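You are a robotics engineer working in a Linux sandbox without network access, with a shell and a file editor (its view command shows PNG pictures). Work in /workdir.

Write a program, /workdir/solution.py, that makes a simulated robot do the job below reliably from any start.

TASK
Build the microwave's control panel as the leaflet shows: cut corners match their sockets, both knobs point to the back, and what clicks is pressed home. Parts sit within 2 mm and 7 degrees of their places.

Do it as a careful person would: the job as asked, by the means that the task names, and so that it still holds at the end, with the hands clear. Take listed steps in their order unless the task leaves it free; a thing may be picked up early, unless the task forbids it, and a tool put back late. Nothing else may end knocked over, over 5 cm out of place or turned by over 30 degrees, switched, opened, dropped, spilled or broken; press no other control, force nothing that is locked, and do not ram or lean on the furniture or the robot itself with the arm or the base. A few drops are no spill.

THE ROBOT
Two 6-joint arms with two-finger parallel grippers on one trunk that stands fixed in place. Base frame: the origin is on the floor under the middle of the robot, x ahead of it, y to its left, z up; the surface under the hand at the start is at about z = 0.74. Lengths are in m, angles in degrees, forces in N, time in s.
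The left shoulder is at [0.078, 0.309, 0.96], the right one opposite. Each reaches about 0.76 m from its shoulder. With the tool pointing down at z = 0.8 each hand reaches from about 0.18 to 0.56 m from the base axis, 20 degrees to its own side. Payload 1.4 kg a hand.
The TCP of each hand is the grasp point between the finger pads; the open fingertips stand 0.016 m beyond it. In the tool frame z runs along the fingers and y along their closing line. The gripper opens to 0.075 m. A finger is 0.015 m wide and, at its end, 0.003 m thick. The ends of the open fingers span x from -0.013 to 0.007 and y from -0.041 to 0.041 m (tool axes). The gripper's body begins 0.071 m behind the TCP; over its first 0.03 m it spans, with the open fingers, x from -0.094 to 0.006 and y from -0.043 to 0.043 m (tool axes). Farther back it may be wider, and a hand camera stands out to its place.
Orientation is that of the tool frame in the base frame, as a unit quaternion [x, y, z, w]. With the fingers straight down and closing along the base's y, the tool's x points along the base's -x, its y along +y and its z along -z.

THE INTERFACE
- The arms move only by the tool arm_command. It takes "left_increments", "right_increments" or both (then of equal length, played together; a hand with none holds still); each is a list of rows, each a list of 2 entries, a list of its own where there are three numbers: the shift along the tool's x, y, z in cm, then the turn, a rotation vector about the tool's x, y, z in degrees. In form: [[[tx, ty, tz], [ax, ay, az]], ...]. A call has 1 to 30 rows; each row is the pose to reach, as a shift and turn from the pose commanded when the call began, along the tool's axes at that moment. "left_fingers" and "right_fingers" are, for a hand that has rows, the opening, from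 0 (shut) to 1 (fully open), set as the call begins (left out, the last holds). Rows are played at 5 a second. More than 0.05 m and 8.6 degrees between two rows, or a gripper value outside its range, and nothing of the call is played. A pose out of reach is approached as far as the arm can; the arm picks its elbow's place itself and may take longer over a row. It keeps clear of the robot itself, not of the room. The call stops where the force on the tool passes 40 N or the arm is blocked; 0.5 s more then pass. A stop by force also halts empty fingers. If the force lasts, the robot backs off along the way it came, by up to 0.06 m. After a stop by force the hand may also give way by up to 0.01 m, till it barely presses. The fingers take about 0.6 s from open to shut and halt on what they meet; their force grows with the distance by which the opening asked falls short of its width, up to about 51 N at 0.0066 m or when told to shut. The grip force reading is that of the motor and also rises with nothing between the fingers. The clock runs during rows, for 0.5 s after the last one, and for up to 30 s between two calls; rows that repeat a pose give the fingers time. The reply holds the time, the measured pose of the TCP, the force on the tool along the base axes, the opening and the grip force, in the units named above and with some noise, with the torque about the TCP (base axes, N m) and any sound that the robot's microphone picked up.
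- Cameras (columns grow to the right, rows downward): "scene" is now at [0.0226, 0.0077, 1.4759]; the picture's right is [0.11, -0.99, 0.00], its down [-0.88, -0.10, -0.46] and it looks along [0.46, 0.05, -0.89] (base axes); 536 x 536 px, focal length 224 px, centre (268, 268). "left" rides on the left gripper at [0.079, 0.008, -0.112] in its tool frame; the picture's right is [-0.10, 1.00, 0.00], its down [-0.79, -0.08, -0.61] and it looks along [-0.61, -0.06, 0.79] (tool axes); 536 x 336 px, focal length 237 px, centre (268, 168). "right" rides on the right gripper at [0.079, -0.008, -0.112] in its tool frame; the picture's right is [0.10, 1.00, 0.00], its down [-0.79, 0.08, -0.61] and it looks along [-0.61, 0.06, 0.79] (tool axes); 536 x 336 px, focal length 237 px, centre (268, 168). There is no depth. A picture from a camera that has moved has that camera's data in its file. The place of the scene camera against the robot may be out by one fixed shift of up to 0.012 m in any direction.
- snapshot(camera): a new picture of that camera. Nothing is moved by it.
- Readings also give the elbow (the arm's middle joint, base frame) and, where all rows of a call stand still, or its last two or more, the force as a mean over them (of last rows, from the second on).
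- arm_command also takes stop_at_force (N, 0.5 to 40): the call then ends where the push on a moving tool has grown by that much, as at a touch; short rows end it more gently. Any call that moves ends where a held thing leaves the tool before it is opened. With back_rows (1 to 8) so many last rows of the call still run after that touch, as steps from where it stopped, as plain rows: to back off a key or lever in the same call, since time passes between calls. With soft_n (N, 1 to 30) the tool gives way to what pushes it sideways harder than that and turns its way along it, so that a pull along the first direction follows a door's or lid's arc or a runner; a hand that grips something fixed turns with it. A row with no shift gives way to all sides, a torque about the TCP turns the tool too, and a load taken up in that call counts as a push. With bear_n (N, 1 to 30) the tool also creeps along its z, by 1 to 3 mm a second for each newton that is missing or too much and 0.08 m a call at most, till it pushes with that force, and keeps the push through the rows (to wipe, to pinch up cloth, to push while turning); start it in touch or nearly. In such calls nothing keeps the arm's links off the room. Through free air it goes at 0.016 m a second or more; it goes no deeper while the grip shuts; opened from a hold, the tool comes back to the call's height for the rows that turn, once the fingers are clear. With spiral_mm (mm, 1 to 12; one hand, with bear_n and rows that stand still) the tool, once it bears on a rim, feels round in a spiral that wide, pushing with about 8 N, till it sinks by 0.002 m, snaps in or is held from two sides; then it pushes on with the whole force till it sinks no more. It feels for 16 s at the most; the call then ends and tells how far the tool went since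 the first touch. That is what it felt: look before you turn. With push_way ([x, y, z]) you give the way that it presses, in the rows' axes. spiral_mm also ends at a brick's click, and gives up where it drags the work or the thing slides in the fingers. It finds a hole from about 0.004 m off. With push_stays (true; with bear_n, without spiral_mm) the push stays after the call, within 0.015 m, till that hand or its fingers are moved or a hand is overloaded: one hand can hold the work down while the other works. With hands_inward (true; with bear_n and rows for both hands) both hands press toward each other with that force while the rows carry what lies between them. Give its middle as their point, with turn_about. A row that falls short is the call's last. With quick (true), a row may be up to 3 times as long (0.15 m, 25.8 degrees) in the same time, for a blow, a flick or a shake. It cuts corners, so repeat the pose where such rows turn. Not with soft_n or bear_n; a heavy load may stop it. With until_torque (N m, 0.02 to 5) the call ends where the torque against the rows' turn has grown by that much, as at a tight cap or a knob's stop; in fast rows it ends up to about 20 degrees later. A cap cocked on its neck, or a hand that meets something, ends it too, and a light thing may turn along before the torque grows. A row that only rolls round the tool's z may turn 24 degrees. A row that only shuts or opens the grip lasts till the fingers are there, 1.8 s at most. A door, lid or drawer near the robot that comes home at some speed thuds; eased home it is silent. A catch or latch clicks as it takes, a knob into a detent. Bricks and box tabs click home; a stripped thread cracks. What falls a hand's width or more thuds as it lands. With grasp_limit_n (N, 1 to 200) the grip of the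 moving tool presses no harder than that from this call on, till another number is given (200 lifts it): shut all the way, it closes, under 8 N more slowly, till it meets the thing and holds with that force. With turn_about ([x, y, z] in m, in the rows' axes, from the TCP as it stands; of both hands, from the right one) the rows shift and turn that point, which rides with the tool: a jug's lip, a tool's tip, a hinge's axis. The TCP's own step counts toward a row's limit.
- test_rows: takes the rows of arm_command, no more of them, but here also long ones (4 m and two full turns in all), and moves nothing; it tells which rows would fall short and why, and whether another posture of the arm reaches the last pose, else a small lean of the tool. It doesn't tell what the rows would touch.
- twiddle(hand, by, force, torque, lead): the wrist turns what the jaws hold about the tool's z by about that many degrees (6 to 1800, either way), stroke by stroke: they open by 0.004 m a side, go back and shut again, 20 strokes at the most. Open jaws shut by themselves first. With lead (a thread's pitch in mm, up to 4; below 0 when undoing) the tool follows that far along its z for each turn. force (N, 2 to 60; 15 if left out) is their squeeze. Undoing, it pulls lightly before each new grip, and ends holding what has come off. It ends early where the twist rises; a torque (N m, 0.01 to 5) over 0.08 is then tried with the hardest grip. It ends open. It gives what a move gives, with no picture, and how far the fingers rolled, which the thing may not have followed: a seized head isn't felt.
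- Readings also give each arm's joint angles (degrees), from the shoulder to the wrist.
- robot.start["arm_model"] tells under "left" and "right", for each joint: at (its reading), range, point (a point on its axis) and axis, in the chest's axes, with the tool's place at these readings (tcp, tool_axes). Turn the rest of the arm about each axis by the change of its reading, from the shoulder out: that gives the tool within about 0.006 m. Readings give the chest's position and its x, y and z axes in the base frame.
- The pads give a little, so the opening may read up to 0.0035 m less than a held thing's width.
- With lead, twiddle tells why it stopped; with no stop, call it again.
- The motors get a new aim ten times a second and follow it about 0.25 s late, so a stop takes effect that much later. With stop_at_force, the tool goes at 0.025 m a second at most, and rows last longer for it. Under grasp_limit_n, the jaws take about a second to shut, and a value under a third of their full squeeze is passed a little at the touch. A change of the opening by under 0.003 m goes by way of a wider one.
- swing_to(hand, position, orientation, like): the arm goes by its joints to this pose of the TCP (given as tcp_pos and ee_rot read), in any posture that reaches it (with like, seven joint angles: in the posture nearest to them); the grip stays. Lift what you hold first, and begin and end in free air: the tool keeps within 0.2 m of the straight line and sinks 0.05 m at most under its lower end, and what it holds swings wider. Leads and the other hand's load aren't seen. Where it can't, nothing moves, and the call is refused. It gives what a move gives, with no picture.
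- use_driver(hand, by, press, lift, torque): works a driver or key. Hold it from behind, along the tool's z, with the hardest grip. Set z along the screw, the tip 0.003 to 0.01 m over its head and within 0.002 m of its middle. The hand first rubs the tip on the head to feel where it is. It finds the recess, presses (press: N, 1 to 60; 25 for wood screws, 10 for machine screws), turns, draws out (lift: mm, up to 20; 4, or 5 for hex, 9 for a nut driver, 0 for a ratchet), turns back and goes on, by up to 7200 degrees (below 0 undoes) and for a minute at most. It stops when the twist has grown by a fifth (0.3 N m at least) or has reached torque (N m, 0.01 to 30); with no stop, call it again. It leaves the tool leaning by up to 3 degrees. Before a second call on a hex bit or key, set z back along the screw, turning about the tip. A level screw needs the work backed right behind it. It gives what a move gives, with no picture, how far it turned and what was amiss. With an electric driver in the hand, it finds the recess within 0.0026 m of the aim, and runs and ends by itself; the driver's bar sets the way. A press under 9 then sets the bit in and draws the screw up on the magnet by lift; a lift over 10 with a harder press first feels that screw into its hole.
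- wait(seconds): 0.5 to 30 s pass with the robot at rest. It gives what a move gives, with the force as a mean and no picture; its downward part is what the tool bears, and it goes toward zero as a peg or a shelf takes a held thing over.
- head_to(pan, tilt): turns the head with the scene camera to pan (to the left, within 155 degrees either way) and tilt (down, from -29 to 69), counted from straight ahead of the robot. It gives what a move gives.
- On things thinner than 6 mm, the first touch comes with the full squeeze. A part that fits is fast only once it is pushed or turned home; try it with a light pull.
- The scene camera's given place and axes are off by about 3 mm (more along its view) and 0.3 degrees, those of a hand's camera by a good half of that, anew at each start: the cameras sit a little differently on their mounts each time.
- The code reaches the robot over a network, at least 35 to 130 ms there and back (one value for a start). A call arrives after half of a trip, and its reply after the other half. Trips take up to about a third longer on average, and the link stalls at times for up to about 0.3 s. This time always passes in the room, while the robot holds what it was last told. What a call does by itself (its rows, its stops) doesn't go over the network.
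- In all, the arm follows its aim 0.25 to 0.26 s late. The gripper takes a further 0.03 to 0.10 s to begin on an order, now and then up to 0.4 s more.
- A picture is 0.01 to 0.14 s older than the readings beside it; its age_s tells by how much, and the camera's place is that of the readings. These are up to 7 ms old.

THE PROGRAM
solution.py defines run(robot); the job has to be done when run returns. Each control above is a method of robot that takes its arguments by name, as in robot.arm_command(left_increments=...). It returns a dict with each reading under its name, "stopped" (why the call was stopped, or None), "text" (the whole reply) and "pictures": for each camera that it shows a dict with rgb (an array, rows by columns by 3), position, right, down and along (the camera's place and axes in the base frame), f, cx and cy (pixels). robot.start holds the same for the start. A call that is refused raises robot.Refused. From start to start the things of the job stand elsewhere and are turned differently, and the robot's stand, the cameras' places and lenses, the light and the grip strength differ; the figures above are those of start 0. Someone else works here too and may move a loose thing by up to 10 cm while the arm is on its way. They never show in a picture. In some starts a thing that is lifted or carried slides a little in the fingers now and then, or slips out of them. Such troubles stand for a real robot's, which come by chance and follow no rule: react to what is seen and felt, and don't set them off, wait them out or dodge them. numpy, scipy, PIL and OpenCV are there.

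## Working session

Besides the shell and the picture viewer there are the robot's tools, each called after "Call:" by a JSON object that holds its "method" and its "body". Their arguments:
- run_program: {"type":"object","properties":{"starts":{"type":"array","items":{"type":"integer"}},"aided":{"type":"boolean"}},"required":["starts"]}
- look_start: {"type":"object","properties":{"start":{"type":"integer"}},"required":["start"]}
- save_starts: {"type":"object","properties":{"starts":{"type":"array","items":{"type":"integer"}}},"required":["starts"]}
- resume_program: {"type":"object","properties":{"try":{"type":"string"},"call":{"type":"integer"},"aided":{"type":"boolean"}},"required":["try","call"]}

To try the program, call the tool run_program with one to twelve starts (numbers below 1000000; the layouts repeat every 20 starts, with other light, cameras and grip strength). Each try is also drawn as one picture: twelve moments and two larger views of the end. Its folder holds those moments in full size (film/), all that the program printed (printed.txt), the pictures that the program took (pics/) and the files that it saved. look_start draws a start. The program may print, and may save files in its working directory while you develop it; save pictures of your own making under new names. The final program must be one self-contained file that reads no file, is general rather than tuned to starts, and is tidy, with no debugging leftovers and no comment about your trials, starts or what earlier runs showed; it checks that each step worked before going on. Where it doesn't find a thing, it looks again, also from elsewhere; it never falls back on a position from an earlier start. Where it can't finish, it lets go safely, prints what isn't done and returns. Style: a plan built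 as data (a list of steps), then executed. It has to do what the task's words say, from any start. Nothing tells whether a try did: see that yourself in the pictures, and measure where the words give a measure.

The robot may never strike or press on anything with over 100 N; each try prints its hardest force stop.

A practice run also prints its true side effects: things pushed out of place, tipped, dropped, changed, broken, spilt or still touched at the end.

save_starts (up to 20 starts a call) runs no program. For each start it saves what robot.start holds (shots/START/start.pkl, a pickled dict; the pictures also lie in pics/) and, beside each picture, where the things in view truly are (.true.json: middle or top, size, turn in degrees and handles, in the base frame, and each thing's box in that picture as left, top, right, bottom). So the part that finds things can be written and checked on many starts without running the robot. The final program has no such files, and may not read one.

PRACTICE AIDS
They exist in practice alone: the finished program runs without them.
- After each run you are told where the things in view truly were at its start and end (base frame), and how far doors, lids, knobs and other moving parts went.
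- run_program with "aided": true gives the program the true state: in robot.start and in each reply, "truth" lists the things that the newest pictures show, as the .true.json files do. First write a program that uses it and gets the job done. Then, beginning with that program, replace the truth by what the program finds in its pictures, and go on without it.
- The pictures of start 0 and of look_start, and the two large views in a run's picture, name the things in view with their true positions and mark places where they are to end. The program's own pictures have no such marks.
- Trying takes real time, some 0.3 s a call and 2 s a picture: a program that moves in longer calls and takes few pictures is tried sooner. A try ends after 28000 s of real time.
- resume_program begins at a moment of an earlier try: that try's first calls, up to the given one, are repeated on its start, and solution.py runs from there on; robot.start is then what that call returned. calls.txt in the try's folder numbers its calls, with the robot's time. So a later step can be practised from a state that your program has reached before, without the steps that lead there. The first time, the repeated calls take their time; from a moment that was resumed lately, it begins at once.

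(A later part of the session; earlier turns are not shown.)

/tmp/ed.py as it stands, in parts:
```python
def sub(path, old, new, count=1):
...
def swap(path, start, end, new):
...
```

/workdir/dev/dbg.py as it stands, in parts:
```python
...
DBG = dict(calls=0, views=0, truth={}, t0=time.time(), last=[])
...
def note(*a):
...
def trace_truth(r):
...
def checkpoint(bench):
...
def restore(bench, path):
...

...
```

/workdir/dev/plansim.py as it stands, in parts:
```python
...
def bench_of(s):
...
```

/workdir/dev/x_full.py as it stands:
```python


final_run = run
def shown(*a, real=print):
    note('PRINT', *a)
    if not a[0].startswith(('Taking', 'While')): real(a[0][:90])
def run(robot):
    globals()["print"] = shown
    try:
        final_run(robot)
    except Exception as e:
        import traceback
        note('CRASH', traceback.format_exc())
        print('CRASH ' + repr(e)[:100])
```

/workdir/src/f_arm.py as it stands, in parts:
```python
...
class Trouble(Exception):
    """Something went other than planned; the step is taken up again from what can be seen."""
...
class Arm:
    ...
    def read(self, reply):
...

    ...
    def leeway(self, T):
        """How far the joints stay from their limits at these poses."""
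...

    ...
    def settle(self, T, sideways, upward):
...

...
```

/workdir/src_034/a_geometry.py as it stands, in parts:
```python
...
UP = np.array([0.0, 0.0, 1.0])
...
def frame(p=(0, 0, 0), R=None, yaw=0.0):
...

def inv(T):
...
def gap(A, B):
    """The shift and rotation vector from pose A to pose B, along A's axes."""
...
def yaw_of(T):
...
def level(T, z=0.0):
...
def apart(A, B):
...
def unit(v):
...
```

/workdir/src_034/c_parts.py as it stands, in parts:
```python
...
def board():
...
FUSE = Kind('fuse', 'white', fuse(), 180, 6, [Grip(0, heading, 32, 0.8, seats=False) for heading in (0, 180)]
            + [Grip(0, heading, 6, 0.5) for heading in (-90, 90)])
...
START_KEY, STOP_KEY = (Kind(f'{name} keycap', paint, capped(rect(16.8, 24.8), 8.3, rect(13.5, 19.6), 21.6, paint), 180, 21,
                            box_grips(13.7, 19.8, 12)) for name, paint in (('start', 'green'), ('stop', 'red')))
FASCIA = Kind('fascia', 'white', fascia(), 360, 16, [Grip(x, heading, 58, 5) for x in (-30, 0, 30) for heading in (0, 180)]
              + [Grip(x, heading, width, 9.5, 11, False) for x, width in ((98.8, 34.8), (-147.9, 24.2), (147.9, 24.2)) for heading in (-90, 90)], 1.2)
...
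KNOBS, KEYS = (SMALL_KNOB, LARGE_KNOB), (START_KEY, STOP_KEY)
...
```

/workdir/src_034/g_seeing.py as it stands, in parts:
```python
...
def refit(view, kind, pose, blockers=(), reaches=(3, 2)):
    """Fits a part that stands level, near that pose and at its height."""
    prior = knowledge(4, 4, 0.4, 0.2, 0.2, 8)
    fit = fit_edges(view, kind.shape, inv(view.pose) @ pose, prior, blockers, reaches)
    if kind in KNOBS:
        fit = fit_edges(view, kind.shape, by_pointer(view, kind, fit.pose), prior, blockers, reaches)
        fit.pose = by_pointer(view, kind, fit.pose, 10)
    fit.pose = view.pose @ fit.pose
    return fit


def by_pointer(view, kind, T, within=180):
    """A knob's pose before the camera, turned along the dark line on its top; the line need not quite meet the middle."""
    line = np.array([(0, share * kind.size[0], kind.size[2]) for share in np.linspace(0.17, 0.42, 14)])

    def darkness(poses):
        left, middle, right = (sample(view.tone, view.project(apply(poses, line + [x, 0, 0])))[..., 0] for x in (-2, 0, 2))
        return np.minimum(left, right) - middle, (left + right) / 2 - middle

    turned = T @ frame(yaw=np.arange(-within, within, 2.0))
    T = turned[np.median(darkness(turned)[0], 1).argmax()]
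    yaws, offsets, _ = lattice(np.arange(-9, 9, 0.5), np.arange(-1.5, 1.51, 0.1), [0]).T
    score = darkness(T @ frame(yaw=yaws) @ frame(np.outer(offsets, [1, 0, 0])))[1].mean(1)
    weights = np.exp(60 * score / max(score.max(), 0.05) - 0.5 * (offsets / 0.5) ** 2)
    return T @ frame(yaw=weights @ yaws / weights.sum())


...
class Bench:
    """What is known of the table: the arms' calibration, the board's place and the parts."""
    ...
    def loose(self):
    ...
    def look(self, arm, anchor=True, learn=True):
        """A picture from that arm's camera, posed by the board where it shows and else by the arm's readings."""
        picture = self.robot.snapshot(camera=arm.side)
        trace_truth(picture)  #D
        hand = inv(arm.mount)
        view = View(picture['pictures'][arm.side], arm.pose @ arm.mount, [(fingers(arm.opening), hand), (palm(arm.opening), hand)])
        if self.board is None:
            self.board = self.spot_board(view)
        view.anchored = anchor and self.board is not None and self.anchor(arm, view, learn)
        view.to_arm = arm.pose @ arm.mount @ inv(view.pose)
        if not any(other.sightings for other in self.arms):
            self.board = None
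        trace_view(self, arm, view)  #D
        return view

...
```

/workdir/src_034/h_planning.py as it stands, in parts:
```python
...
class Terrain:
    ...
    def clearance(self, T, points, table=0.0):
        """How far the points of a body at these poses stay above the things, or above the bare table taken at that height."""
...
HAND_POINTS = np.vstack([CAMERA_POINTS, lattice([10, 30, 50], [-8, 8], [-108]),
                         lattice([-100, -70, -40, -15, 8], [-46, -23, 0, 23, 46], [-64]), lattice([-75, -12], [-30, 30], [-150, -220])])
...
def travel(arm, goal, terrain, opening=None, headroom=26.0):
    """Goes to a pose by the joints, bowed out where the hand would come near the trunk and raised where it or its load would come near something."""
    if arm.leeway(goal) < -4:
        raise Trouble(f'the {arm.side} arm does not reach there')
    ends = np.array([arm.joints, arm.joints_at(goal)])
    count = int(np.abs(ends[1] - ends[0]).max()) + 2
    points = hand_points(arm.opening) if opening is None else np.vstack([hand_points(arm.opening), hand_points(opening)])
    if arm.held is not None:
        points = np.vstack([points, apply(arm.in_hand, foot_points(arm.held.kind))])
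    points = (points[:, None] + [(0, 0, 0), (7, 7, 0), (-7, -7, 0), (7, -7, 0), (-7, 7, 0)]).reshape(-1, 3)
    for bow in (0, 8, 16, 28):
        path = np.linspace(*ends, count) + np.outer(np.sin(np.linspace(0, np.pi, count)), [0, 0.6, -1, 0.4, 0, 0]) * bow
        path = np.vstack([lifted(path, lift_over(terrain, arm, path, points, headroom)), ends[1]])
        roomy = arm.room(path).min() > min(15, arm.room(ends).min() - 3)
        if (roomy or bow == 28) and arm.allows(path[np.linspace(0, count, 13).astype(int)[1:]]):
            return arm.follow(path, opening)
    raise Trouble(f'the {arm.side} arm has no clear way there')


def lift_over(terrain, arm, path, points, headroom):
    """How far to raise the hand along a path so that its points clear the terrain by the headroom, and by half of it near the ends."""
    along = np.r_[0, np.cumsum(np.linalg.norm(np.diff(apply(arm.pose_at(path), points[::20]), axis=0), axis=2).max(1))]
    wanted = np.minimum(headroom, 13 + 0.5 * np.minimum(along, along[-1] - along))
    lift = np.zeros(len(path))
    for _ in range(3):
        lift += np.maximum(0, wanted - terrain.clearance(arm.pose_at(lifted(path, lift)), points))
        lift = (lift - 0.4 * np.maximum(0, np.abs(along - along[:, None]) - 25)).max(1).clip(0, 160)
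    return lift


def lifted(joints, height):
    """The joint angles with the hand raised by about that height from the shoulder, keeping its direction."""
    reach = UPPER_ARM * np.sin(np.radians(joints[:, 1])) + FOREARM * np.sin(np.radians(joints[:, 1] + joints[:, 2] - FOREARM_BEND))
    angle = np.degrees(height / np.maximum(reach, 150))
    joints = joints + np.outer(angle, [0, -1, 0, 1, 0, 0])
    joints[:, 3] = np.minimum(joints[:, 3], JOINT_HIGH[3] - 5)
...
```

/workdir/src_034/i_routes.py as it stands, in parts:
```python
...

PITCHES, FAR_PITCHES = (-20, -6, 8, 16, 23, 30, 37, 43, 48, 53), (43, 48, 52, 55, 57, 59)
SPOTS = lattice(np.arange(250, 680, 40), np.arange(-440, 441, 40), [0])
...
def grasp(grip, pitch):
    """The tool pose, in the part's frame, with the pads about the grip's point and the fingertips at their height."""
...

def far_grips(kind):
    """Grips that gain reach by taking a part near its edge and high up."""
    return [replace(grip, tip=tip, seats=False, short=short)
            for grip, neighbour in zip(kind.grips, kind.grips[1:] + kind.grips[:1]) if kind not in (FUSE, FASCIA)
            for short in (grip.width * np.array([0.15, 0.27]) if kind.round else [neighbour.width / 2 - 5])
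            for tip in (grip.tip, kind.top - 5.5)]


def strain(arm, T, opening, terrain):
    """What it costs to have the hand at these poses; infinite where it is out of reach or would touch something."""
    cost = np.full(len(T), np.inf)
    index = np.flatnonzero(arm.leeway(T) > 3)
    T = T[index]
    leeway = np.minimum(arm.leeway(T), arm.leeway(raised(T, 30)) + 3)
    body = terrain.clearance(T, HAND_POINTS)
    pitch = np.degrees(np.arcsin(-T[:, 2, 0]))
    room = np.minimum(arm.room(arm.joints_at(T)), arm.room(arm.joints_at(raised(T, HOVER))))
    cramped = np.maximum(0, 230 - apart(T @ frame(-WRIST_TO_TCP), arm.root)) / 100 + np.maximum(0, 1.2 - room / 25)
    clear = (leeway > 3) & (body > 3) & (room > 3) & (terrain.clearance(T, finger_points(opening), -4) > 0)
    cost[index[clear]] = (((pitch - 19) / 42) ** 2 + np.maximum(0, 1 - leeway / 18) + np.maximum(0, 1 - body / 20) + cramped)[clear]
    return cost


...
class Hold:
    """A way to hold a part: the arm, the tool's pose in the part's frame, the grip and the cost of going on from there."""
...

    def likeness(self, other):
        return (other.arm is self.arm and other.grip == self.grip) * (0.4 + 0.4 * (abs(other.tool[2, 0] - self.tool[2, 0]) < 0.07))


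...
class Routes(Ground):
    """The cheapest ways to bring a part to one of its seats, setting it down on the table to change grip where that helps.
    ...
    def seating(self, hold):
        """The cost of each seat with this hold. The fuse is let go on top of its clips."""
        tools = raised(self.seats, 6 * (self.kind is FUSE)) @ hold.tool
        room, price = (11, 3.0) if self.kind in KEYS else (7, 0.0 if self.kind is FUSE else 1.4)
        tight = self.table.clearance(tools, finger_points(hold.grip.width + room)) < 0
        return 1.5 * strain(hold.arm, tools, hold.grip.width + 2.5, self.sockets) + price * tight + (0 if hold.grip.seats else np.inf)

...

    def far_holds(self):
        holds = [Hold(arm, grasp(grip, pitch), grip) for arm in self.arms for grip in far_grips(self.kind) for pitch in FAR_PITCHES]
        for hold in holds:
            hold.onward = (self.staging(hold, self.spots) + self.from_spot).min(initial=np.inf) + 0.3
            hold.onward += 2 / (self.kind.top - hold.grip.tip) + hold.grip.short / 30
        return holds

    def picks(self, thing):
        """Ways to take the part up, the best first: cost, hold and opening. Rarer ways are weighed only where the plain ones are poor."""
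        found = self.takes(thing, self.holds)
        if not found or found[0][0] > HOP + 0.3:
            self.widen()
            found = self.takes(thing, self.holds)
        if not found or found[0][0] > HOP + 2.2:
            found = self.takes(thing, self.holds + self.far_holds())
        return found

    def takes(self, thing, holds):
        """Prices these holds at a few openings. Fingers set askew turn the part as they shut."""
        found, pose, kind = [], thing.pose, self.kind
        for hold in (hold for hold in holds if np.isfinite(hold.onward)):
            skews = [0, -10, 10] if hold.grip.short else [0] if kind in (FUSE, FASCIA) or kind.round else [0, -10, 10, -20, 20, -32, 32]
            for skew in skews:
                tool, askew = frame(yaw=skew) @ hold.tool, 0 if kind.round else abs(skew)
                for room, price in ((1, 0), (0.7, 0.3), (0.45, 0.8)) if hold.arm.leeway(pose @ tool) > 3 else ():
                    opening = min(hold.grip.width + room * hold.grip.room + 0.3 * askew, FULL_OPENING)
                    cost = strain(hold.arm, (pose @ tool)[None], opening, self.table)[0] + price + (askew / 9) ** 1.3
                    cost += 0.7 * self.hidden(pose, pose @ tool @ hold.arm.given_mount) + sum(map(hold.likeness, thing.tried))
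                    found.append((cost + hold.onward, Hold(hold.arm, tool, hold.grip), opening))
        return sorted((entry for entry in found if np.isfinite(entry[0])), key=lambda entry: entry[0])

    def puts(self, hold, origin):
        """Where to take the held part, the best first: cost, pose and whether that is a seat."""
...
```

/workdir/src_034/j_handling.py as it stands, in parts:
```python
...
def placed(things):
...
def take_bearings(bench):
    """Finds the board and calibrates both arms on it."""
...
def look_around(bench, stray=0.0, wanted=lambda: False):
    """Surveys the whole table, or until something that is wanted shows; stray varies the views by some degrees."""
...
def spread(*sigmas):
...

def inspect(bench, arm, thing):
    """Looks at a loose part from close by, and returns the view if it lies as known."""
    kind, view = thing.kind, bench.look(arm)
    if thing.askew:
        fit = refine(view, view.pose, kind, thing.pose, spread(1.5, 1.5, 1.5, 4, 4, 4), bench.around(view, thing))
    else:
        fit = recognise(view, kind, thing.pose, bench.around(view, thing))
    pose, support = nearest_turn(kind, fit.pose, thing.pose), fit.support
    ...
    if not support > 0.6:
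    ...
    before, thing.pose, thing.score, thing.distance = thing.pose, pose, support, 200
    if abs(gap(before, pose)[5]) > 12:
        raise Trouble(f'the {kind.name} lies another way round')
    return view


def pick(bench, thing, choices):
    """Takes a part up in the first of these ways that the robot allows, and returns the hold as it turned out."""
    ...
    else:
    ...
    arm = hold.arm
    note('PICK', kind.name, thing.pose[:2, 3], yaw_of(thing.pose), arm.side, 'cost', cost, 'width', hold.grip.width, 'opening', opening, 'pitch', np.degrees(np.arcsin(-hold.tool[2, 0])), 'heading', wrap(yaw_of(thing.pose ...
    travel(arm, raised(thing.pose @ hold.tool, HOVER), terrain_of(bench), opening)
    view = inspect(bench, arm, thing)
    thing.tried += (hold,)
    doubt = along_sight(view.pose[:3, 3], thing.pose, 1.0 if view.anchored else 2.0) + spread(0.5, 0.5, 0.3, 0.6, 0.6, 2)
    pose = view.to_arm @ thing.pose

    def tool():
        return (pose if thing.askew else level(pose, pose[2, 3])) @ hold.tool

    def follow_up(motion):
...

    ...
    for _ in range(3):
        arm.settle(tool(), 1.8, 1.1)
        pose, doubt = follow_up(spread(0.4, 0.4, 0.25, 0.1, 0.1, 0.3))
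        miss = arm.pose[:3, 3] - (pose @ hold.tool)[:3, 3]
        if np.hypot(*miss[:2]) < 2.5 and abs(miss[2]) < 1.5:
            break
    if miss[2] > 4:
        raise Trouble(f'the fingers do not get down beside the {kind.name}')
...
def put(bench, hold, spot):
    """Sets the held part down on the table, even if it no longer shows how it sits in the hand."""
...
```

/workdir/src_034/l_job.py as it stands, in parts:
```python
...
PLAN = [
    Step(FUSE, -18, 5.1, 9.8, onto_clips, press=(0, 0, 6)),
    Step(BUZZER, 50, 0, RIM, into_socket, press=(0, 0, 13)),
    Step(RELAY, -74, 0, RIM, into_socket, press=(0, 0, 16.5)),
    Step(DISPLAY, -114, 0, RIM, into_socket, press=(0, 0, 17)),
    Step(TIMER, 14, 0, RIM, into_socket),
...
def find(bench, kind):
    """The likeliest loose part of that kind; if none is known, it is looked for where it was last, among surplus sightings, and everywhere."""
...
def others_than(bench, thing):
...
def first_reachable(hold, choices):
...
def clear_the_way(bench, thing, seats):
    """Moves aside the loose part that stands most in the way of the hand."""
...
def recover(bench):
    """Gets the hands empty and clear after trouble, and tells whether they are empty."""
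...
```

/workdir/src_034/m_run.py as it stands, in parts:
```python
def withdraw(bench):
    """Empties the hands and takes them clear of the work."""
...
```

```bash
cd /workdir && cat src/e_fitting.py | sed -n 1,162p; cat dev/show.py
```

```text
# ---------------------------------------------------------------- fitting shapes to pictures


def sample(image, uv):
    uv = uv.astype('f4')
    return cv2.remap(image, uv[..., 0], uv[..., 1], cv2.INTER_LINEAR, borderMode=cv2.BORDER_REPLICATE)


def tone(rgb):
    """Brightness, warmth and greenness, all as logarithms."""
    r, g, b = np.moveaxis(np.log(rgb + 8.0), -1, 0)
    return np.stack([(r + g + b) / 3, r - b, g - (r + b) / 2], -1).astype('f4')


def knowledge(*sigmas):
    return np.diag(np.array(sigmas, float) ** -2)


class View:
    """A picture with the world pose of its camera and the shapes (in the camera's frame) that always block it."""

    def __init__(self, picture, pose, blockers=()):
        self.rgb = np.asarray(picture['rgb'])[:, :, :3].astype('f4')
        self.focus, self.centre = picture['f'], np.array([picture['cx'], picture['cy']]) - 0.5
        self.size = np.array(self.rgb.shape[1::-1])
        self.tone = tone(self.rgb)
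        self.pose, self.blockers = pose, list(blockers)

    def project(self, P):
        return P[..., :2] / np.maximum(P[..., 2:], 1.0) * self.focus + self.centre

    def pixel(self, X):
        return self.project(apply(inv(self.pose), X))

    def rays(self, uv):
        return np.concatenate([(uv - self.centre) / self.focus, np.ones_like(uv[..., :1])], -1)

    def ground(self, uv, height):
        """Where the rays through these pixels come down to that height."""
        rays = self.rays(np.asarray(uv, float)) @ self.pose[:3, :3].T
        return self.pose[:3, 3] + rays * (height - self.pose[2, 3]) / np.minimum(rays[..., 2:], -1e-3)

    def inside(self, uv, margin=3):
        return ((uv > margin) & (uv < self.size - 1 - margin)).all(-1)

    def cover(self, shapes, margin=0):
        """The pixels of shapes that are posed in the camera's frame."""
        mask = np.zeros(self.rgb.shape[:2], 'u1')
        for shape, T in shapes:
            for low, high, _ in shape.solids:
                P = apply(T, np.vstack([low, high]))
                if P[:, 2].max() > 10:
                    uv = self.project(np.c_[P[:, :2], np.maximum(P[:, 2], 10)])
                    cv2.fillConvexPoly(mask, cv2.convexHull(np.round(uv * 8).astype('i4')), 1, shift=3)
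        return cv2.dilate(mask, np.ones((2 * margin + 1,) * 2, 'u1')) > 0


class Edges:
    """The edge points that a view shows of a shape at T before the camera, and how they move with a nudge of T."""

    def __init__(self, view, shape, T, blockers=(), margin=3):
        eye = inv(T)[:3, 3] - shape.points
        a, b = (eye * shape.face_a).sum(1) > 0, (eye * shape.face_b).sum(1) > 0
        P = apply(T, shape.points)
        uv = view.project(P)
        normal = unit(view.project(P + shape.tangents @ T[:3, :3].T) - uv)[:, ::-1] * [1, -1]
        index = np.flatnonzero(np.where(shape.rounded, a != b, a | b) & (P[:, 2] > 20) & view.inside(uv, margin))
        index = index[shape.cast(T, view.rays(uv[index]))[0] > P[index, 2] - 0.4]
        for other, pose in blockers:
            near = view.project(apply(pose, other.corners))
            suspect = index[((uv[index] > near.min(0) - 3) & (uv[index] < near.max(0) + 3)).all(1)]
            for side in (-2, 2) if len(suspect) else ():
                depth = other.cast(pose, view.rays(uv[suspect] + side * normal[suspect]))[0]
                index = np.setdiff1d(index, suspect[depth < P[suspect, 2] - 1])
        faces = np.array([shape.cast(T, view.rays(uv[index] + side * normal[index]))[1] for side in (-0.8, 0.8)])
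        paints = np.where(faces < 0, 0, shape.paints[faces])
        creased = (paints[0] > 0) & ((shape.normals[faces[0]] * shape.normals[faces[1]]).sum(1) < 0.8)
        keep = (paints[0] != paints[1]) | creased
        self.index, self.paints = index[keep], paints[:, keep]
        self.P, self.uv, self.normal = P[self.index], uv[self.index], normal[self.index]
        self.painted = self.paints[0] != self.paints[1]
        slope = np.c_[self.normal, -(self.normal * self.P[:, :2]).sum(1) / self.P[:, 2]] * view.focus / self.P[:, 2:] @ T[:3, :3]
        self.J = np.c_[slope, np.radians(np.cross(shape.points[self.index], slope))]

    def steps(self, view, reach, by_paint):
        """For each point, the four strongest colour steps across the edge: their distances in pixels and their weights."""
        along = np.arange(-reach - 1, reach + 1.01, 0.5)
        line = self.uv[:, None] + along[:, None] * self.normal[:, None]
        sideways = (self.normal[:, ::-1] * [1, -1])[:, None]
        profile = sum(sample(view.rgb, line + k * sideways) for k in (-1, 0, 1)) / 3
        change = profile[:, 3:] + profile[:, 2:-1] - profile[:, 1:-2] - profile[:, :-3]
        if by_paint:
            strength = np.maximum((change * unit(RGB[self.paints[1]] - RGB[self.paints[0]])[:, None]).sum(2), 0)
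        else:
            strength = np.linalg.norm(change, axis=2)
        before, peak, after = strength[:, :-2], strength[:, 1:-1], strength[:, 2:]
        at = along[2:-3] + 0.25 + 0.25 * (before - after) / np.minimum(before + after - 2 * peak, -1e-6)
        peak = np.where((peak > before) & (peak >= after), peak, 0)
        best = np.argsort(-peak, 1)[:, :4]
        weight = np.minimum(np.take_along_axis(peak, best, 1) / 40, 1) ** 2 * np.where(self.painted, 1, 0.5)[:, None]
        return np.take_along_axis(at, best, 1).clip(-reach - 1, reach + 1), weight


@dataclass
class Fit:
    """A fitted pose. Its support is the share of the edges that are found; its evidence also weighs how many of them show."""
    pose: np.ndarray
    information: np.ndarray
    support: float = 0.0
    count: int = 0
    evidence: float = 0.0

    @property
    def doubt(self):
        return np.linalg.inv(self.information)


def fit_edges(view, shape, T, prior, blockers=(), reaches=(4, 2.5), expected=None, by_paint=False, bias=np.zeros((6, 6))):
    """Moves the shape, posed at T before the camera, onto the picture's edges, held to the expected pose by the prior."""
    expected = T if expected is None else expected
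    for reach in reaches:
        edges = Edges(view, shape, T, view.blockers + list(blockers))
        if len(edges.uv) < 8:
            return Fit(T, np.zeros((6, 6)))
        at, weight = edges.steps(view, reach, by_paint)
        pull, move = prior @ gap(T, expected), np.zeros(6)
        for sigma in np.geomspace(reach / 2, 0.7, 6):
            share = weight * np.exp(-0.5 * ((at - (edges.J @ move)[:, None]) / sigma) ** 2)
            share /= share.sum(1, keepdims=True) + 0.15
            information = edges.J.T @ (edges.J * share.sum(1, keepdims=True)) / (2 * sigma ** 2)
            soften = np.linalg.inv(np.eye(6) + information @ bias)
            information = soften @ information
            move = np.linalg.solve(information + prior, soften @ edges.J.T @ (share * at).sum(1) / (2 * sigma ** 2) + pull)
        T = T @ nudge(move)
    counted = edges.painted if edges.painted.any() else slice(None)
    support = share.sum(1)[counted].mean()
    crosswise = edges.painted & (np.abs(shape.tangents[edges.index, 1]) > 0.5)
    if shape.slender and crosswise.sum() > 10:
        support = min(support, share.sum(1)[crosswise].mean() + 0.15)
    return Fit(T, information, support, len(edges.uv), (support - 0.4) * (1 - 30 / (edges.painted.sum() + 30)))


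def search_edges(view, shape, T, spread, rng, blockers=()):
    """A cross-entropy search for the pose, within that covariance of T, at which the paints change where they should."""
    edges = Edges(view, shape, T, view.blockers + list(blockers))
    chosen = rng.permutation(np.flatnonzero(edges.painted))[:300]
    if len(chosen) < 20:
        return T
    scale = np.array([0.6, 1.2, 1.2], 'f4')
    points, normal = shape.points[edges.index[chosen]], edges.normal[chosen]
    way = unit((tone(RGB)[edges.paints[1, chosen]] - tone(RGB)[edges.paints[0, chosen]]) * scale) * scale
    mean, prior = np.zeros(6), np.linalg.inv(spread)
    for blur in (5, 4, 3, 2.5, 2, 1.5, 1, 1):
        soft = cv2.GaussianBlur(view.tone, (0, 0), blur * 0.7)
        moves = rng.multivariate_normal(mean, spread, 800)
        uv = view.project(apply(T @ nudge(moves), points))
        step = ((sample(soft, uv + blur * normal) - sample(soft, uv - blur * normal)) * way).sum(2)
        best = moves[np.argsort(0.004 * (moves @ prior * moves).sum(1) - np.tanh(step / 0.35).mean(1))[:40]]
        mean, spread = best.mean(0), np.cov(best.T) * 1.4 + 1e-6 * np.eye(6)
    return T @ nudge(mean)


"""show.py RUN scale crop v1 v2 ... : views with model overlays. crop = 'all' or 'tip' or y0,y1,x0,x1 ; suffix r on view = raw"""
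import sys,pickle
sys.path[:0]=['/workdir','/workdir/dev']
from solution import *
from mont import mont
K={k.name:k for k in KINDS}
def load(run,n):
    d=pickle.load(open(f'/workdir/runs/{run}/v{int(n):03d}.pkl','rb'))
    rgb=cv2.imdecode(d['png'],1); hand=inv(d['mount'])
    v=View(dict(rgb=rgb,f=d['f'],cx=268,cy=168),d['pose'],[(fingers(d['opening']),hand),(palm(d['opening']),hand)])
    v.anchored=d['anchored']; v.to_arm=np.eye(4)
    return v,d
def draw(v,items,sc,crop=(0,336,0,536),label=''):
    y0,y1,x0,x1=crop
    im=cv2.resize(np.ascontiguousarray(v.rgb[y0:y1,x0:x1,::-1].astype('u1')),None,fx=sc,fy=sc,interpolation=cv2.INTER_CUBIC)
    for shape,T,col in items:
        e=Edges(v,shape,inv(v.pose)@T,v.blockers)
        for p in (e.uv+0.5-[x0,y0])*sc: cv2.circle(im,(int(p[0]),int(p[1])),0 if sc<3 else 1,col,-1)
    im=np.ascontiguousarray(im[::-1,::-1]); cv2.putText(im,label,(3,14),0,0.5,(0,255,255),1)
    return im
if __name__=='__main__':
    run,sc,crop=sys.argv[1],float(sys.argv[2]),sys.argv[3]
    crop={'all':(0,336,0,536),'tip':(70,220,160,376),'wide':(40,260,100,436)}.get(crop) or tuple(map(int,crop.split(',')))
    ims=[]
    for n in sys.argv[4:]:
        v,d=load(run,n.rstrip('r'))
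        items=[]
        if not n.endswith('r'):
            items=[(BOARD,d['board'],(255,255,0))]+[(K[k].shape,T,(255,0,255)) for k,T,f in d['things'] if not (d['held'] and d['held'][0]==k)]
            if d['held']: items.append((K[d['held'][0]].shape,v.pose@inv(d['mount'])@d['held'][1],(0,255,255)))
        ims.append(draw(v,items,sc,crop,n))
    mont(ims,max(1,min(len(ims),int(1600//ims[0].shape[1]))))
```

```bash
cd /workdir && python3 - <<'E'
import sys; sys.path.insert(0,'/workdir/dev')
from ed import *
# seeing
sub('g_seeing.py','''def by_pointer(view, kind, T, within=180):
    """A knob's pose before the camera, turned along the dark line on its top; the line need not quite meet the middle."""
''','''def steepness(kind, T):
    """At what angle the camera looks down on the top of a part at T before it."""
    return np.degrees(np.arcsin(unit(inv(T)[:3, 3] - kind.top * UP)[2]))


def by_pointer(view, kind, T, within=180):
    """A knob's pose before the camera, turned along the dark line on its top; the line need not quite meet the middle."""
    if steepness(kind, T) < 11:
        return T
''')
sub('g_seeing.py','''    if kind in KNOBS:
        return best
    others''','''    if kind in KNOBS or steepness(kind, inv(view.pose) @ pose) < 24:
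        return best
    others''')
sub('g_seeing.py','''        picture = self.robot.snapshot(camera=arm.side)
        trace_truth(picture)  #D
        hand = inv(arm.mount)
''','''        for _ in range(3):
            before, picture = arm.pose, self.robot.snapshot(camera=arm.side)
            trace_truth(picture)  #D
            arm.read(picture)
            if np.linalg.norm(gap(before, arm.pose)[:3]) < 1:
                break
            note('NOTE moving', gap(before, arm.pose)[:3])  #D
            arm.read(self.robot.wait(seconds=0.5))
            DBG['calls'] += 1  #D
        hand = inv(arm.mount)
''')
# planning
sub('h_planning.py','''        path = np.vstack([lifted(path,''','''        path[:, 2] = np.maximum(path[:, 2], min(ends[:, 2].min(), 45))
        path = np.vstack([lifted(path,''')
sub('i_routes.py','(43, 48, 52, 55, 57, 59)','(43, 48, 52, 54.5, 56.5, 58)')
swap('i_routes.py','def far_grips(kind):','def strain(','''def far_grips(kind):
    """Grips that gain reach by taking a part near its edge and high up."""
    return [replace(grip, tip=tip, seats=False, short=short)
            for grip, neighbour in zip(kind.grips, kind.grips[1:] + kind.grips[:1]) if kind not in (FUSE, FASCIA)
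            for short in np.linspace(0, 0.33 * grip.width if kind.round else neighbour.width / 2 - 5, 4)
            for tip in (2.5, grip.tip, max(kind.top - 7, 6))]


''')
sub('i_routes.py','''    def likeness(self, other):
        return (other.arm is self.arm and other.grip == self.grip) * (0.4 + 0.4 * (abs(other.tool[2, 0] - self.tool[2, 0]) < 0.07))
''','''    @property
    def pitch(self):
        return np.degrees(np.arcsin(-self.tool[2, 0]))

    @property
    def seats(self):
        """Whether the part can be seated this way; from a flatter hand the camera sees too little."""
        return self.grip.seats and self.pitch < 46

    def likeness(self, other):
        return (other.arm is self.arm and other.grip == self.grip) * (0.4 + 0.4 * (abs(other.pitch - self.pitch) < 4))
''')
sub('i_routes.py','(0 if hold.grip.seats else np.inf)','(0 if hold.seats else np.inf)')
sub('i_routes.py','hold.onward += 2 / (self.kind.top - hold.grip.tip) + hold.grip.short / 30','hold.onward += 2 / (self.kind.top - hold.grip.tip) + hold.grip.short / 18')
sub('i_routes.py','skews = [0, -10, 10] if hold.grip.short else [0] if kind in (FUSE, FASCIA) or kind.round else [0, -10, 10, -20, 20, -32, 32]',
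 'skews = [0] if kind in (FUSE, FASCIA) or hold.grip.short else [0, -10, 10] if kind.round else [0, -10, 10, -20, 20, -32, 32]\n            skews = [0, -10, 10] if kind.round else skews')
E
grep -n "skews" src/i_routes.py
```

```text
143:            skews = [0] if kind in (FUSE, FASCIA) or hold.grip.short else [0, -10, 10] if kind.round else [0, -10, 10, -20, 20, -32, 32]
144:            skews = [0, -10, 10] if kind.round else skews
145:            for skew in skews:
```

```bash
cd /workdir && python3 - <<'E'
import sys; sys.path.insert(0,'/workdir/dev')
from ed import *
swap('i_routes.py','            skews = [0] if kind','                tool, askew','            for skew in skews(kind, hold.grip):\n')
sub('i_routes.py','for tip in (2.5, grip.tip, max(kind.top - 7, 6))]','for tip in {grip.tip, max(kind.top - 7, grip.tip)}]')
sub('i_routes.py','def strain(','''def skews(kind, grip):
    """By which angles the fingers may be set askew; they turn the part as they shut."""
    if kind.round:
        return np.array([0] if grip.seats else [0, -10, 10])
    return np.array([0] if kind in (FUSE, FASCIA) or grip.short else [0, -10, 10, -20, 20, -32, 32])


def strain(''')
swap('i_routes.py','    def far_holds(self):','        for hold in holds:','''    def far_holds(self, thing):
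        holds = [Hold(arm, grasp(grip, pitch), grip) for arm in self.arms for grip in far_grips(self.kind) for pitch in FAR_PITCHES]
        holds = [hold for hold in holds if hold.arm.leeway(thing.pose @ frame(yaw=skews(self.kind, hold.grip)) @ hold.tool).max() > 0]
''')
sub('i_routes.py','self.far_holds())','self.far_holds(thing))')
sub('i_routes.py','"""Prices these holds at a few openings. Fingers set askew turn the part as they shut."""','"""Prices these holds at a few skews and openings."""')
# pick
sub('j_handling.py','''def inspect(bench, arm, thing):
    """Looks at a loose part from close by, and returns the view if it lies as known."""''','''def inspect(bench, arm, thing):
    """Looks at a loose part from close by. Returns the view, and by how much the part is turned against what was known."""''')
sub('j_handling.py','''    if abs(gap(before, pose)[5]) > 12:
        raise Trouble(f'the {kind.name} lies another way round')
    return view
''','''    return view, gap(before, pose)[5]
''')
sub('j_handling.py','''    view = inspect(bench, arm, thing)
    thing.tried += (hold,)
''','''    view, turned = inspect(bench, arm, thing)
    if kind.round and not hold.seats:
        hold.tool = frame(yaw=-turned) @ hold.tool
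    elif abs(turned) > 12:
        raise Trouble(f'the {kind.name} lies another way round')
    thing.tried += (hold,)
''')
sub('j_handling.py','''    pose = view.to_arm @ thing.pose

    def tool():
        return (pose if thing.askew else level(pose, pose[2, 3])) @ hold.tool
''','''    pose = first = view.to_arm @ thing.pose
    slack = 1.1 if hold.seats or kind in (FUSE, FASCIA) else min(2.5, (kind.top - hold.grip.tip) / 3)

    def tool():
        steady = frame(yaw=yaw_of(first) - yaw_of(pose)) if kind.round else np.eye(4)
        return (pose if thing.askew else level(pose, pose[2, 3])) @ steady @ hold.tool
''')
sub('j_handling.py','''        arm.settle(tool(), 1.8, 1.1)
        pose, doubt = follow_up(spread(0.4, 0.4, 0.25, 0.1, 0.1, 0.3))
        miss = arm.pose[:3, 3] - (pose @ hold.tool)[:3, 3]
        if np.hypot(*miss[:2]) < 2.5 and abs(miss[2]) < 1.5:
            break
''','''        arm.settle(tool(), 1.8, slack)
        pose, doubt = follow_up(spread(0.4, 0.4, 0.25, 0.1, 0.1, 0.3))
        miss = arm.pose[:3, 3] - tool()[:3, 3]
        if np.hypot(*miss[:2]) < 2.5 and abs(miss[2]) < slack + 0.4:
            break
''')
E
./build.sh dev/x_full.py; (OMP_NUM_THREADS=1 python3 dev/plansim.py 0 0 1 2 3 4 5 6 7 8 9 > /tmp/a.txt 2>&1 &  OMP_NUM_THREADS=1 python3 dev/plansim.py 0 10 11 12 13 14 15 16 17 18 19 > /tmp/b.txt 2>&1; wait); cat /tmp/a.txt /tmp/b.txt | sed -E "s/'fuse [^']*', ?//" | cut -c1-330
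```

```text
0 [496. -20.] ['keycap 4.9 [683  11] short 0 tip 14 p52', 'bezel 4.4 [ 754 -238] short 21 tip 4.8 p48'] 18
1 [516.  77.] ['fuse 1.0 [437 363] short 0 tip 0.8 p16'] 21
2 [510.  87.] ['fuse 1.0 [323 266] short 0 tip 0.8 p16'] 20
3 [507. -70.] ['fuse 1.0 [474 155] short 0 tip 0.8 p16'] 20
4 [514.  29.] ['timer inf [484 159]'] 26
5 [560.  30.] ['fuse 1.0 [523 317] short 0 tip 0.8 p16'] 28
6 [504.  29.] ['fuse 1.0 [422 340] short 0 tip 0.8 p16'] 18
7 [506. -12.] ['fuse 1.0 [552 292] short 0 tip 0.8 p16'] 15
8 [509.  83.] ['fuse 1.0 [341 294] short 0 tip 0.8 p16'] 16
9 [503. -35.] ['e knob 6.3 [ 783 -246] short 13 tip 10 p56'] 16
10 [502. -22.] ['keycap 3.3 [ 704 -157] short 0 tip 12 p53'] 23
11 [506.   8.] ['fuse 1.0 [553 317] short 0 tip 0.8 p16'] 17
12 [514. 129.] ['fuse 1.0 [369 348] short 0 tip 0.8 p16'] 17
13 [509.  52.] ['fuse 1.0 [533 315] short 0 tip 0.8 p16'] 25
14 [503. 125.] ['relay 2.8 [726 365] short 0 tip 7.5 p48'] 21
15 [543. -87.] ['fuse 1.0 [446 266] short 0 tip 0.8 p16'] 16
16 [503. -75.] ['switch 3.3 [ 707 -315] short 0 tip 6.5 p48'] 16
17 [505. -16.] ['module 2.7 [211 137] short 0 tip 7.5 p-6', 'switch inf [ 739 -157]'] 16
18 [500.  89.] ['fuse 1.0 [420 381] short 0 tip 0.8 p16'] 14
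19 [554. -57.] ['module 6.4 [764 272] short 9 tip 10 p56', 'lunger 4.4 [ 744 -329] short 12 tip 11 p52'] 15
```

```bash
cd /workdir && cat > /tmp/t.py <<'E'
import sys; sys.path.insert(0,'/workdir/dev')
from plansim import *
os.chdir('/tmp')
b=bench_of(17)
for t in b.things: print(t.kind.name,t.pose[:2,3].round(),round(float(yaw_of(t.pose))))
b=bench_of(0); restore(b,sorted(glob.glob('/workdir/runs/034_start20/ck*.pk'))[-1])
print('s20',b.board[:3,3])
for t in b.loose(): print(t.kind.name,t.pose[:3,3].round(),round(float(yaw_of(t.pose))),round(t.score,2))
E
OMP_NUM_THREADS=1 python3 /tmp/t.py; grep -n "PICK\|PUT\|TROUBLE" runs/034_start57/log.txt | grep -B2 -A3 "PICK micro" | cut -c1-200; grep  "PICK\|PUT\|TROUBLE" runs/034_start20/log.txt | tail -14 | cut -c1-200
```

```text
selector [375.  84.] -132
timer [368.  13.] -47
stop keycap [ 425. -274.] -88
start keycap [ 597. -304.] -47
door plunger [ 579. -423.] 39
display module [211. 137.] -44
relay [389. 413.] 60
buzzer [596. 428.] -13
fuse [522. 320.] -51
microswitch [ 739. -157.] -158
microswitch [ 661. -198.] 147
fascia [ 597. -101.] -87
bezel [ 374. -119.] 67
small knob [ 556. -365.] -8
large knob [446. -43.] 166
grooved block [522. 320.] -51
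s20 [509.02 -28.89  16.6 ]
stop keycap [687.  -2.  -0.] 71 0.87
small knob [279. -19.  -0.] -99 0.87
large knob [ 545. -367.   -0.] -43 0.86
fascia [623. -60.   0.] -92 0.73
bezel [ 758. -254.   -0.] 21 0.77
grooved block [513. 333.  -0.] 117 0.83
232:c303 v82 PICK timer [364.51 7.51] -46.84 right cost 0.01 width 42 opening 62.00 pitch 16.00 heading 133.15
275:c341 v92 PICK selector [373.17 79.25] -132.77 left cost 0.01 width 34 opening 54.00 pitch 16.00 heading -132.77
311:c374 v101 PICK microswitch [659.36 -206.66] 147.08 right cost 0.60 width 20 opening 40.00 pitch 37.00 heading -32.93
343:c403 v108 PICK fascia [592.49 -107.33] -87.34 right cost 1.01 width 24.20 opening 35.20 pitch 16.00 heading 2.68
358:c418 v113 PUT [370.00 -320.00] -60.00
362:c426 v114 PICK microswitch [738.90 -167.28] 21.48 right cost 2.13 width 20 opening 40.00 pitch 53.00 heading 21.48
410:c470 v125 PICK door plunger [569.84 -432.02] 39.33 right cost 0.01 width 34 opening 54.00 pitch 16.00 heading 39.32
465:c515 v136 PICK start keycap [587.87 -314.09] 133.15 right cost 0.01 width 19.80 opening 39.80 pitch 16.00 heading -46.85
506:c550 v146 PICK stop keycap [420.09 -278.11] 90.45 right cost 0.01 width 19.80 opening 39.80 pitch 16.00 heading 90.45
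c374 v102 PICK selector [530.81 280.27] 90.03 left cost 0.02 width 34 opening 54.00 pitch 23.00 heading 90.03
c388 v107 TROUBLE the selector slipped out
c393 v108 PICK selector [534.87 278.82] 93.58 left cost 0.21 width 34 opening 54.00 pitch 23.00 heading 93.58
c424 v117 PICK microswitch [385.03 -170.70] 160.80 right cost 0.01 width 20 opening 40.00 pitch 16.00 heading -19.19
c450 v124 PICK microswitch [490.45 -243.62] 54.81 right cost 0.01 width 20 opening 40.00 pitch 16.00 heading 54.81
c488 v133 PICK door plunger [375.79 -261.53] 41.95 right cost 0.01 width 34 opening 54.00 pitch 16.00 heading 41.93
c517 v142 PICK start keycap [554.07 -172.42] 161.79 right cost 0.87 width 19.80 opening 39.80 pitch 30.00 heading -18.23
c545 v151 TROUBLE no hand can take the stop keycap
c545 v151 TROUBLE no hand can take the stop keycap
c545 v151 TROUBLE no hand can take the stop keycap
c545 v151 TROUBLE no hand can take the stop keycap
c545 v151 TROUBLE no hand can take the stop keycap
c545 v151 TROUBLE no hand can take the stop keycap
c545 v151 TROUBLE no hand can take the stop keycap
```

```bash
cd /workdir && cat > /tmp/t.py <<'E'
import sys; sys.path.insert(0,'/workdir/dev')
from plansim import *
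os.chdir('/tmp')
b=bench_of(0); restore(b,sorted(glob.glob('/workdir/runs/034_start20/ck*.pk'))[-1])
print([a.errors.round(1)[:9] for a in b.arms])
thing=next(t for t in b.loose() if t.kind is STOP_KEY); step=PLAN[10]; seats=step.seats(b.board)
def show(p):
    for c,h,o in p[:3]: print('  ',round(c,2),h.arm.side,'pitch',round(h.pitch),h.grip,'open',o)
r=Routes(b,STOP_KEY,others_than(b,thing),seats); p=r.picks(thing); print('direct',len(p)); show(p)
movable=[o for o in b.loose() if o is not thing and o.kind.grips and apart(o.pose,thing.pose)<280]; print([m.kind.name for m in movable])
r=Routes(b,thing.kind,placed(o for o in b.things if o not in (thing,*movable)),seats); p=r.picks(thing); print('cleared',len(p)); show(p)
print('seat',[round(float(r.seating(h).min()),1) for h in r.holds if np.isfinite(r.seating(h).min())])
for arm in b.arms:
  for g in STOP_KEY.grips:
    for pitch in (48,53,56):
        T=thing.pose@grasp(g,pitch)
        if arm.leeway(T)>-10: print(arm.side,g.heading,pitch,arm.leeway(T).round(1),r.table.clearance(T,HAND_POINTS).round(1))
E
OMP_NUM_THREADS=1 python3 /tmp/t.py
```

```text
[array([-1.3,  0.3, -0.1, -2. , -0.7,  1. , -0.1, -1.3, -3. ]), array([-1.1,  0.1,  0.7,  0.4, -0.1, -2.6,  2.4,  0.4, -2.5])]
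direct 18
   5.35 left pitch 52 Grip(x=0, heading=-90, width=13.7, tip=14, room=20.0, seats=False, short=np.float64(0.0)) open 36.7
   5.65 left pitch 52 Grip(x=0, heading=-90, width=13.7, tip=14, room=20.0, seats=False, short=np.float64(0.0)) open 30.7
   6.15 left pitch 52 Grip(x=0, heading=-90, width=13.7, tip=14, room=20.0, seats=False, short=np.float64(0.0)) open 25.7
['fascia', 'bezel']
cleared 42
   5.35 left pitch 52 Grip(x=0, heading=-90, width=13.7, tip=14, room=20.0, seats=False, short=np.float64(0.0)) open 36.7
   5.65 left pitch 52 Grip(x=0, heading=-90, width=13.7, tip=14, room=20.0, seats=False, short=np.float64(0.0)) open 30.7
   6.15 left pitch 52 Grip(x=0, heading=-90, width=13.7, tip=14, room=20.0, seats=False, short=np.float64(0.0)) open 25.7
seat [3.8, 3.5, 0.8, 3.8, 3.5, 0.8, 3.1, 3.0, 3.0, 3.1, 3.3, 3.5, 2.0, 1.6, 0.1, 0.0, 0.0, 0.1, 0.3, 0.5, 3.1, 3.0, 3.0, 3.1, 3.3, 3.5, 2.0, 1.6, 0.1, 0.0, 0.0, 0.1, 0.3, 0.5]
left -90 53 9.2 -15.9
left -90 56 16.7 -24.7
```

```bash
cd /workdir && cat > dev/x_far.py <<'E'


def run(robot):
    globals()["print"] = lambda *a: note('PRINT', *a)
    bench = Bench(robot)
    try:
        take_bearings(bench)
        look_around(bench)
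        checkpoint(bench)
        far = [t.kind for t in bench.loose() if t.kind.grips and t.kind is not FASCIA and min(apart(a.root, t.pose) for a in bench.arms) > 670]
        for kind in far:
            step = next(s for s in PLAN if s.kind is kind)
            for _ in range(5):
                try:
                    find(bench, kind)
                    thing = max((t for t in bench.loose() if t.kind is kind), key=lambda t: min(apart(a.root, t.pose) for a in bench.arms))
                    routes = Routes(bench, kind, others_than(bench, thing), step.seats(bench.board))
                    choices = routes.picks(thing)
                    if not choices:
                        clear_the_way(bench, thing, step.seats(bench.board)); continue
                    hold = pick(bench, thing, choices)
                    hold.grip = replace(hold.grip, seats=False)
                    put(bench, hold, first_reachable(hold, routes.puts(hold, thing.pose))[0])
                    note('NOTE DONE', kind.name)
                    break
                except Trouble as trouble:
                    note('TROUBLE', trouble); recover(bench)
        withdraw(bench)
    except Exception as e:
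        import traceback
        note('CRASH', traceback.format_exc())
E
sed -i "s/'opening', opening, 'pitch'/'opening', opening, 'short', hold.grip.short, 'tip', hold.grip.tip, 'pitch'/" src/j_handling.py; ./build.sh dev/x_far.py
```

```text
(no output)
```

Call:
{"method": "run_program", "body": {"starts": [49,59,20,57], "aided": true}}

```text
start 49: the program ran to its end; ended at 12 s after 9 calls; force stops 0; side effects: none; picture: runs/036_start49/film.png
truly, at the start (base frame, m): power selector middle [0.488, 0.436, 0.758], turned 77.0 degrees; clockwork timer middle [0.581, 0.277, 0.758], turned 0.0 degrees; stop keycap middle [0.391, -0.269, 0.751], turned -37.0 degrees; start keycap middle [0.435, 0.085, 0.751], turned -52.0 degrees; door plunger middle [0.496, -0.31, 0.756], turned -51.0 degrees; display module middle [0.279, 0.244, 0.749], turned -93.0 degrees; relay middle [0.347, 0.353, 0.748], turned -176.0 degrees; buzzer middle [0.575, 0.066, 0.747], turned -25.0 degrees; line fuse middle [0.405, 0.161, 0.755], turned -65.0 degrees; microswitch middle [0.565, -0.077, 0.748], turned 159.0 degrees; microswitch middle [0.704, -0.247, 0.748], turned 179.0 degrees; fascia middle [0.654, -0.048, 0.748], turned 86.0 degrees; display bezel middle [0.38, -0.113, 0.746], turned 112.0 degrees; small knob middle [0.65, -0.264, 0.749], turned -155.0 degrees; large knob middle [0.783, -0.246, 0.749], turned -65.0 degrees; grooved block middle [0.405, 0.161, 0.747], turned -65.0 degrees
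truly, at the end (base frame, m): power selector middle [0.488, 0.436, 0.758], turned 77.0 degrees; clockwork timer middle [0.581, 0.277, 0.758], turned 0.0 degrees; start keycap middle [0.435, 0.085, 0.751], turned -52.0 degrees; door plunger middle [0.496, -0.31, 0.756], turned -51.0 degrees; buzzer middle [0.575, 0.066, 0.747], turned -25.0 degrees; microswitch middle [0.565, -0.077, 0.748], turned 159.0 degrees; fascia middle [0.654, -0.048, 0.748], turned 86.0 degrees; display bezel middle [0.38, -0.113, 0.746], turned 112.0 degrees; small knob middle [0.65, -0.264, 0.749], turned -155.0 degrees; large knob middle [0.783, -0.246, 0.749], turned -65.0 degrees; grooved block middle [0.405, 0.161, 0.747], turned -65.0 degrees; leaflet middle [0.821, 0.033, 0.873], turned -87.0 degrees

start 59: the program ran to its end; ended at 12 s after 9 calls; force stops 0; side effects: none; picture: runs/036_start59/film.png
truly, at the start (base frame, m): power selector middle [0.546, 0.329, 0.758], turned -46.0 degrees; clockwork timer middle [0.414, 0.081, 0.758], turned -140.0 degrees; stop keycap middle [0.409, -0.344, 0.751], turned -97.0 degrees; start keycap middle [0.503, -0.305, 0.751], turned 81.0 degrees; door plunger middle [0.744, -0.329, 0.756], turned -62.0 degrees; display module middle [0.764, 0.272, 0.749], turned 111.0 degrees; relay middle [0.525, 0.426, 0.748], turned 30.0 degrees; buzzer middle [0.397, 0.375, 0.747], turned 124.0 degrees; line fuse middle [0.4, 0.226, 0.755], turned -120.0 degrees; microswitch middle [0.449, -0.137, 0.748], turned 173.0 degrees; microswitch middle [0.634, -0.373, 0.748], turned -159.0 degrees; fascia middle [0.645, -0.062, 0.748], turned -94.0 degrees; display bezel middle [0.417, -0.195, 0.746], turned -46.0 degrees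; small knob middle [0.394, -0.477, 0.749], turned 103.0 degrees; large knob middle [0.464, -0.028, 0.749], turned 154.0 degrees; grooved block middle [0.4, 0.226, 0.747], turned -120.0 degrees
truly, at the end (base frame, m): clockwork timer middle [0.414, 0.081, 0.758], turned -140.0 degrees; stop keycap middle [0.409, -0.344, 0.751], turned -97.0 degrees; start keycap middle [0.503, -0.305, 0.751], turned 81.0 degrees; door plunger middle [0.744, -0.329, 0.756], turned -62.0 degrees; display module middle [0.764, 0.272, 0.749], turned 111.0 degrees; microswitch middle [0.449, -0.137, 0.748], turned 173.0 degrees; microswitch middle [0.634, -0.373, 0.748], turned -159.0 degrees; fascia middle [0.645, -0.062, 0.748], turned -94.0 degrees; display bezel middle [0.417, -0.195, 0.746], turned -46.0 degrees; small knob middle [0.394, -0.477, 0.749], turned 103.0 degrees; large knob middle [0.464, -0.028, 0.749], turned 154.0 degrees; grooved block middle [0.4, 0.226, 0.747], turned -120.0 degrees; leaflet middle [0.865, -0.038, 0.873], turned -86.0 degrees

start 20: the program ran to its end; ended at 13 s after 9 calls; force stops 0; side effects: none; picture: runs/036_start20/film.png
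truly, at the start (base frame, m): power selector middle [0.571, 0.163, 0.758], turned -176.0 degrees; clockwork timer middle [0.347, 0.347, 0.758], turned -66.0 degrees; stop keycap middle [0.683, 0.011, 0.751], turned 75.0 degrees; start keycap middle [0.553, -0.163, 0.751], turned 163.0 degrees; door plunger middle [0.375, -0.255, 0.756], turned -137.0 degrees; display module middle [0.496, 0.216, 0.749], turned -107.0 degrees; relay middle [0.37, 0.099, 0.748], turned -9.0 degrees; buzzer middle [0.342, 0.18, 0.747], turned -49.0 degrees; line fuse middle [0.502, 0.342, 0.755], turned -62.0 degrees; microswitch middle [0.49, -0.234, 0.748], turned 51.0 degrees; microswitch middle [0.383, -0.164, 0.748], turned -18.0 degrees; fascia middle [0.618, -0.048, 0.748], turned -90.0 degrees; display bezel middle [0.754, -0.238, 0.746], turned -159.0 degrees; small knob middle [0.278, -0.018, 0.749], turned -98.0 degrees; large knob middle [0.547, -0.353, 0.749], turned -42.0 degrees; grooved block middle [0.502, 0.342, 0.747], turned -62.0 degrees
truly, at the end (base frame, m): power selector middle [0.571, 0.163, 0.758], turned -176.0 degrees; stop keycap middle [0.683, 0.011, 0.751], turned 75.0 degrees; start keycap middle [0.553, -0.163, 0.751], turned 163.0 degrees; door plunger middle [0.375, -0.255, 0.756], turned -137.0 degrees; display module middle [0.496, 0.216, 0.749], turned -107.0 degrees; relay middle [0.37, 0.099, 0.748], turned -9.0 degrees; buzzer middle [0.342, 0.18, 0.747], turned -49.0 degrees; microswitch middle [0.49, -0.234, 0.748], turned 51.0 degrees; microswitch middle [0.383, -0.164, 0.748], turned -18.0 degrees; fascia middle [0.618, -0.048, 0.748], turned -90.0 degrees; display bezel middle [0.754, -0.238, 0.746], turned -159.0 degrees; small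 knob middle [0.278, -0.018, 0.749], turned -98.0 degrees; large knob middle [0.547, -0.353, 0.749], turned -42.0 degrees; leaflet middle [0.829, 0.028, 0.873], turned -86.0 degrees

start 57: the program ran to its end; ended at 14 s after 9 calls; force stops 0; side effects: none; picture: runs/036_start57/film.png
truly, at the start (base frame, m): power selector middle [0.375, 0.084, 0.758], turned -132.0 degrees; clockwork timer middle [0.368, 0.013, 0.758], turned -47.0 degrees; stop keycap middle [0.425, -0.274, 0.751], turned -88.0 degrees; start keycap middle [0.597, -0.304, 0.751], turned -47.0 degrees; door plunger middle [0.579, -0.423, 0.756], turned 39.0 degrees; display module middle [0.211, 0.137, 0.749], turned -44.0 degrees; relay middle [0.389, 0.413, 0.748], turned 60.0 degrees; buzzer middle [0.596, 0.428, 0.747], turned -13.0 degrees; line fuse middle [0.522, 0.32, 0.755], turned -51.0 degrees; fascia middle [0.597, -0.101, 0.748], turned -87.0 degrees; display bezel middle [0.374, -0.119, 0.746], turned 67.0 degrees; small knob middle [0.556, -0.365, 0.749], turned -8.0 degrees; large knob middle [0.446, -0.043, 0.749], turned 166.0 degrees; grooved block middle [0.522, 0.32, 0.747], turned -51.0 degrees
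truly, at the end (base frame, m): power selector middle [0.375, 0.084, 0.758], turned -132.0 degrees; clockwork timer middle [0.368, 0.013, 0.758], turned -47.0 degrees; stop keycap middle [0.425, -0.274, 0.751], turned -88.0 degrees; start keycap middle [0.597, -0.304, 0.751], turned -47.0 degrees; door plunger middle [0.579, -0.423, 0.756], turned 39.0 degrees; display module middle [0.211, 0.137, 0.749], turned -44.0 degrees; microswitch middle [0.739, -0.157, 0.748], turned -158.0 degrees; fascia middle [0.597, -0.101, 0.748], turned -87.0 degrees; display bezel middle [0.374, -0.119, 0.746], turned 67.0 degrees; small knob middle [0.556, -0.365, 0.749], turned -8.0 degrees; large knob middle [0.446, -0.043, 0.749], turned 166.0 degrees; leaflet middle [0.813, 0.087, 0.873], turned -91.0 degrees
```

```bash
cd /workdir && tail -12 runs/036_start49/log.txt | cut -c1-200
```

```text
    ~~~~~~~~~^^^^^^^^^^^^^^^^^^^
  File "solution.py", line 1466, in learn_arm
    bench.look(arm)
    ~~~~~~~~~~^^^^^
  File "solution.py", line 1004, in look
    arm.read(picture)
    ~~~~~~~~^^^^^^^^^
  File "solution.py", line 589, in read
    tool = frame(1000 * np.array(reply[f'{self.side}_tcp_pos']), Rotation.from_quat(reply[f'{self.side}_ee_rot']).as_matrix())
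                                 ~~~~~^^^^^^^^^^^^^^^^^^^^^^^^
KeyError: 'left_tcp_pos'
```

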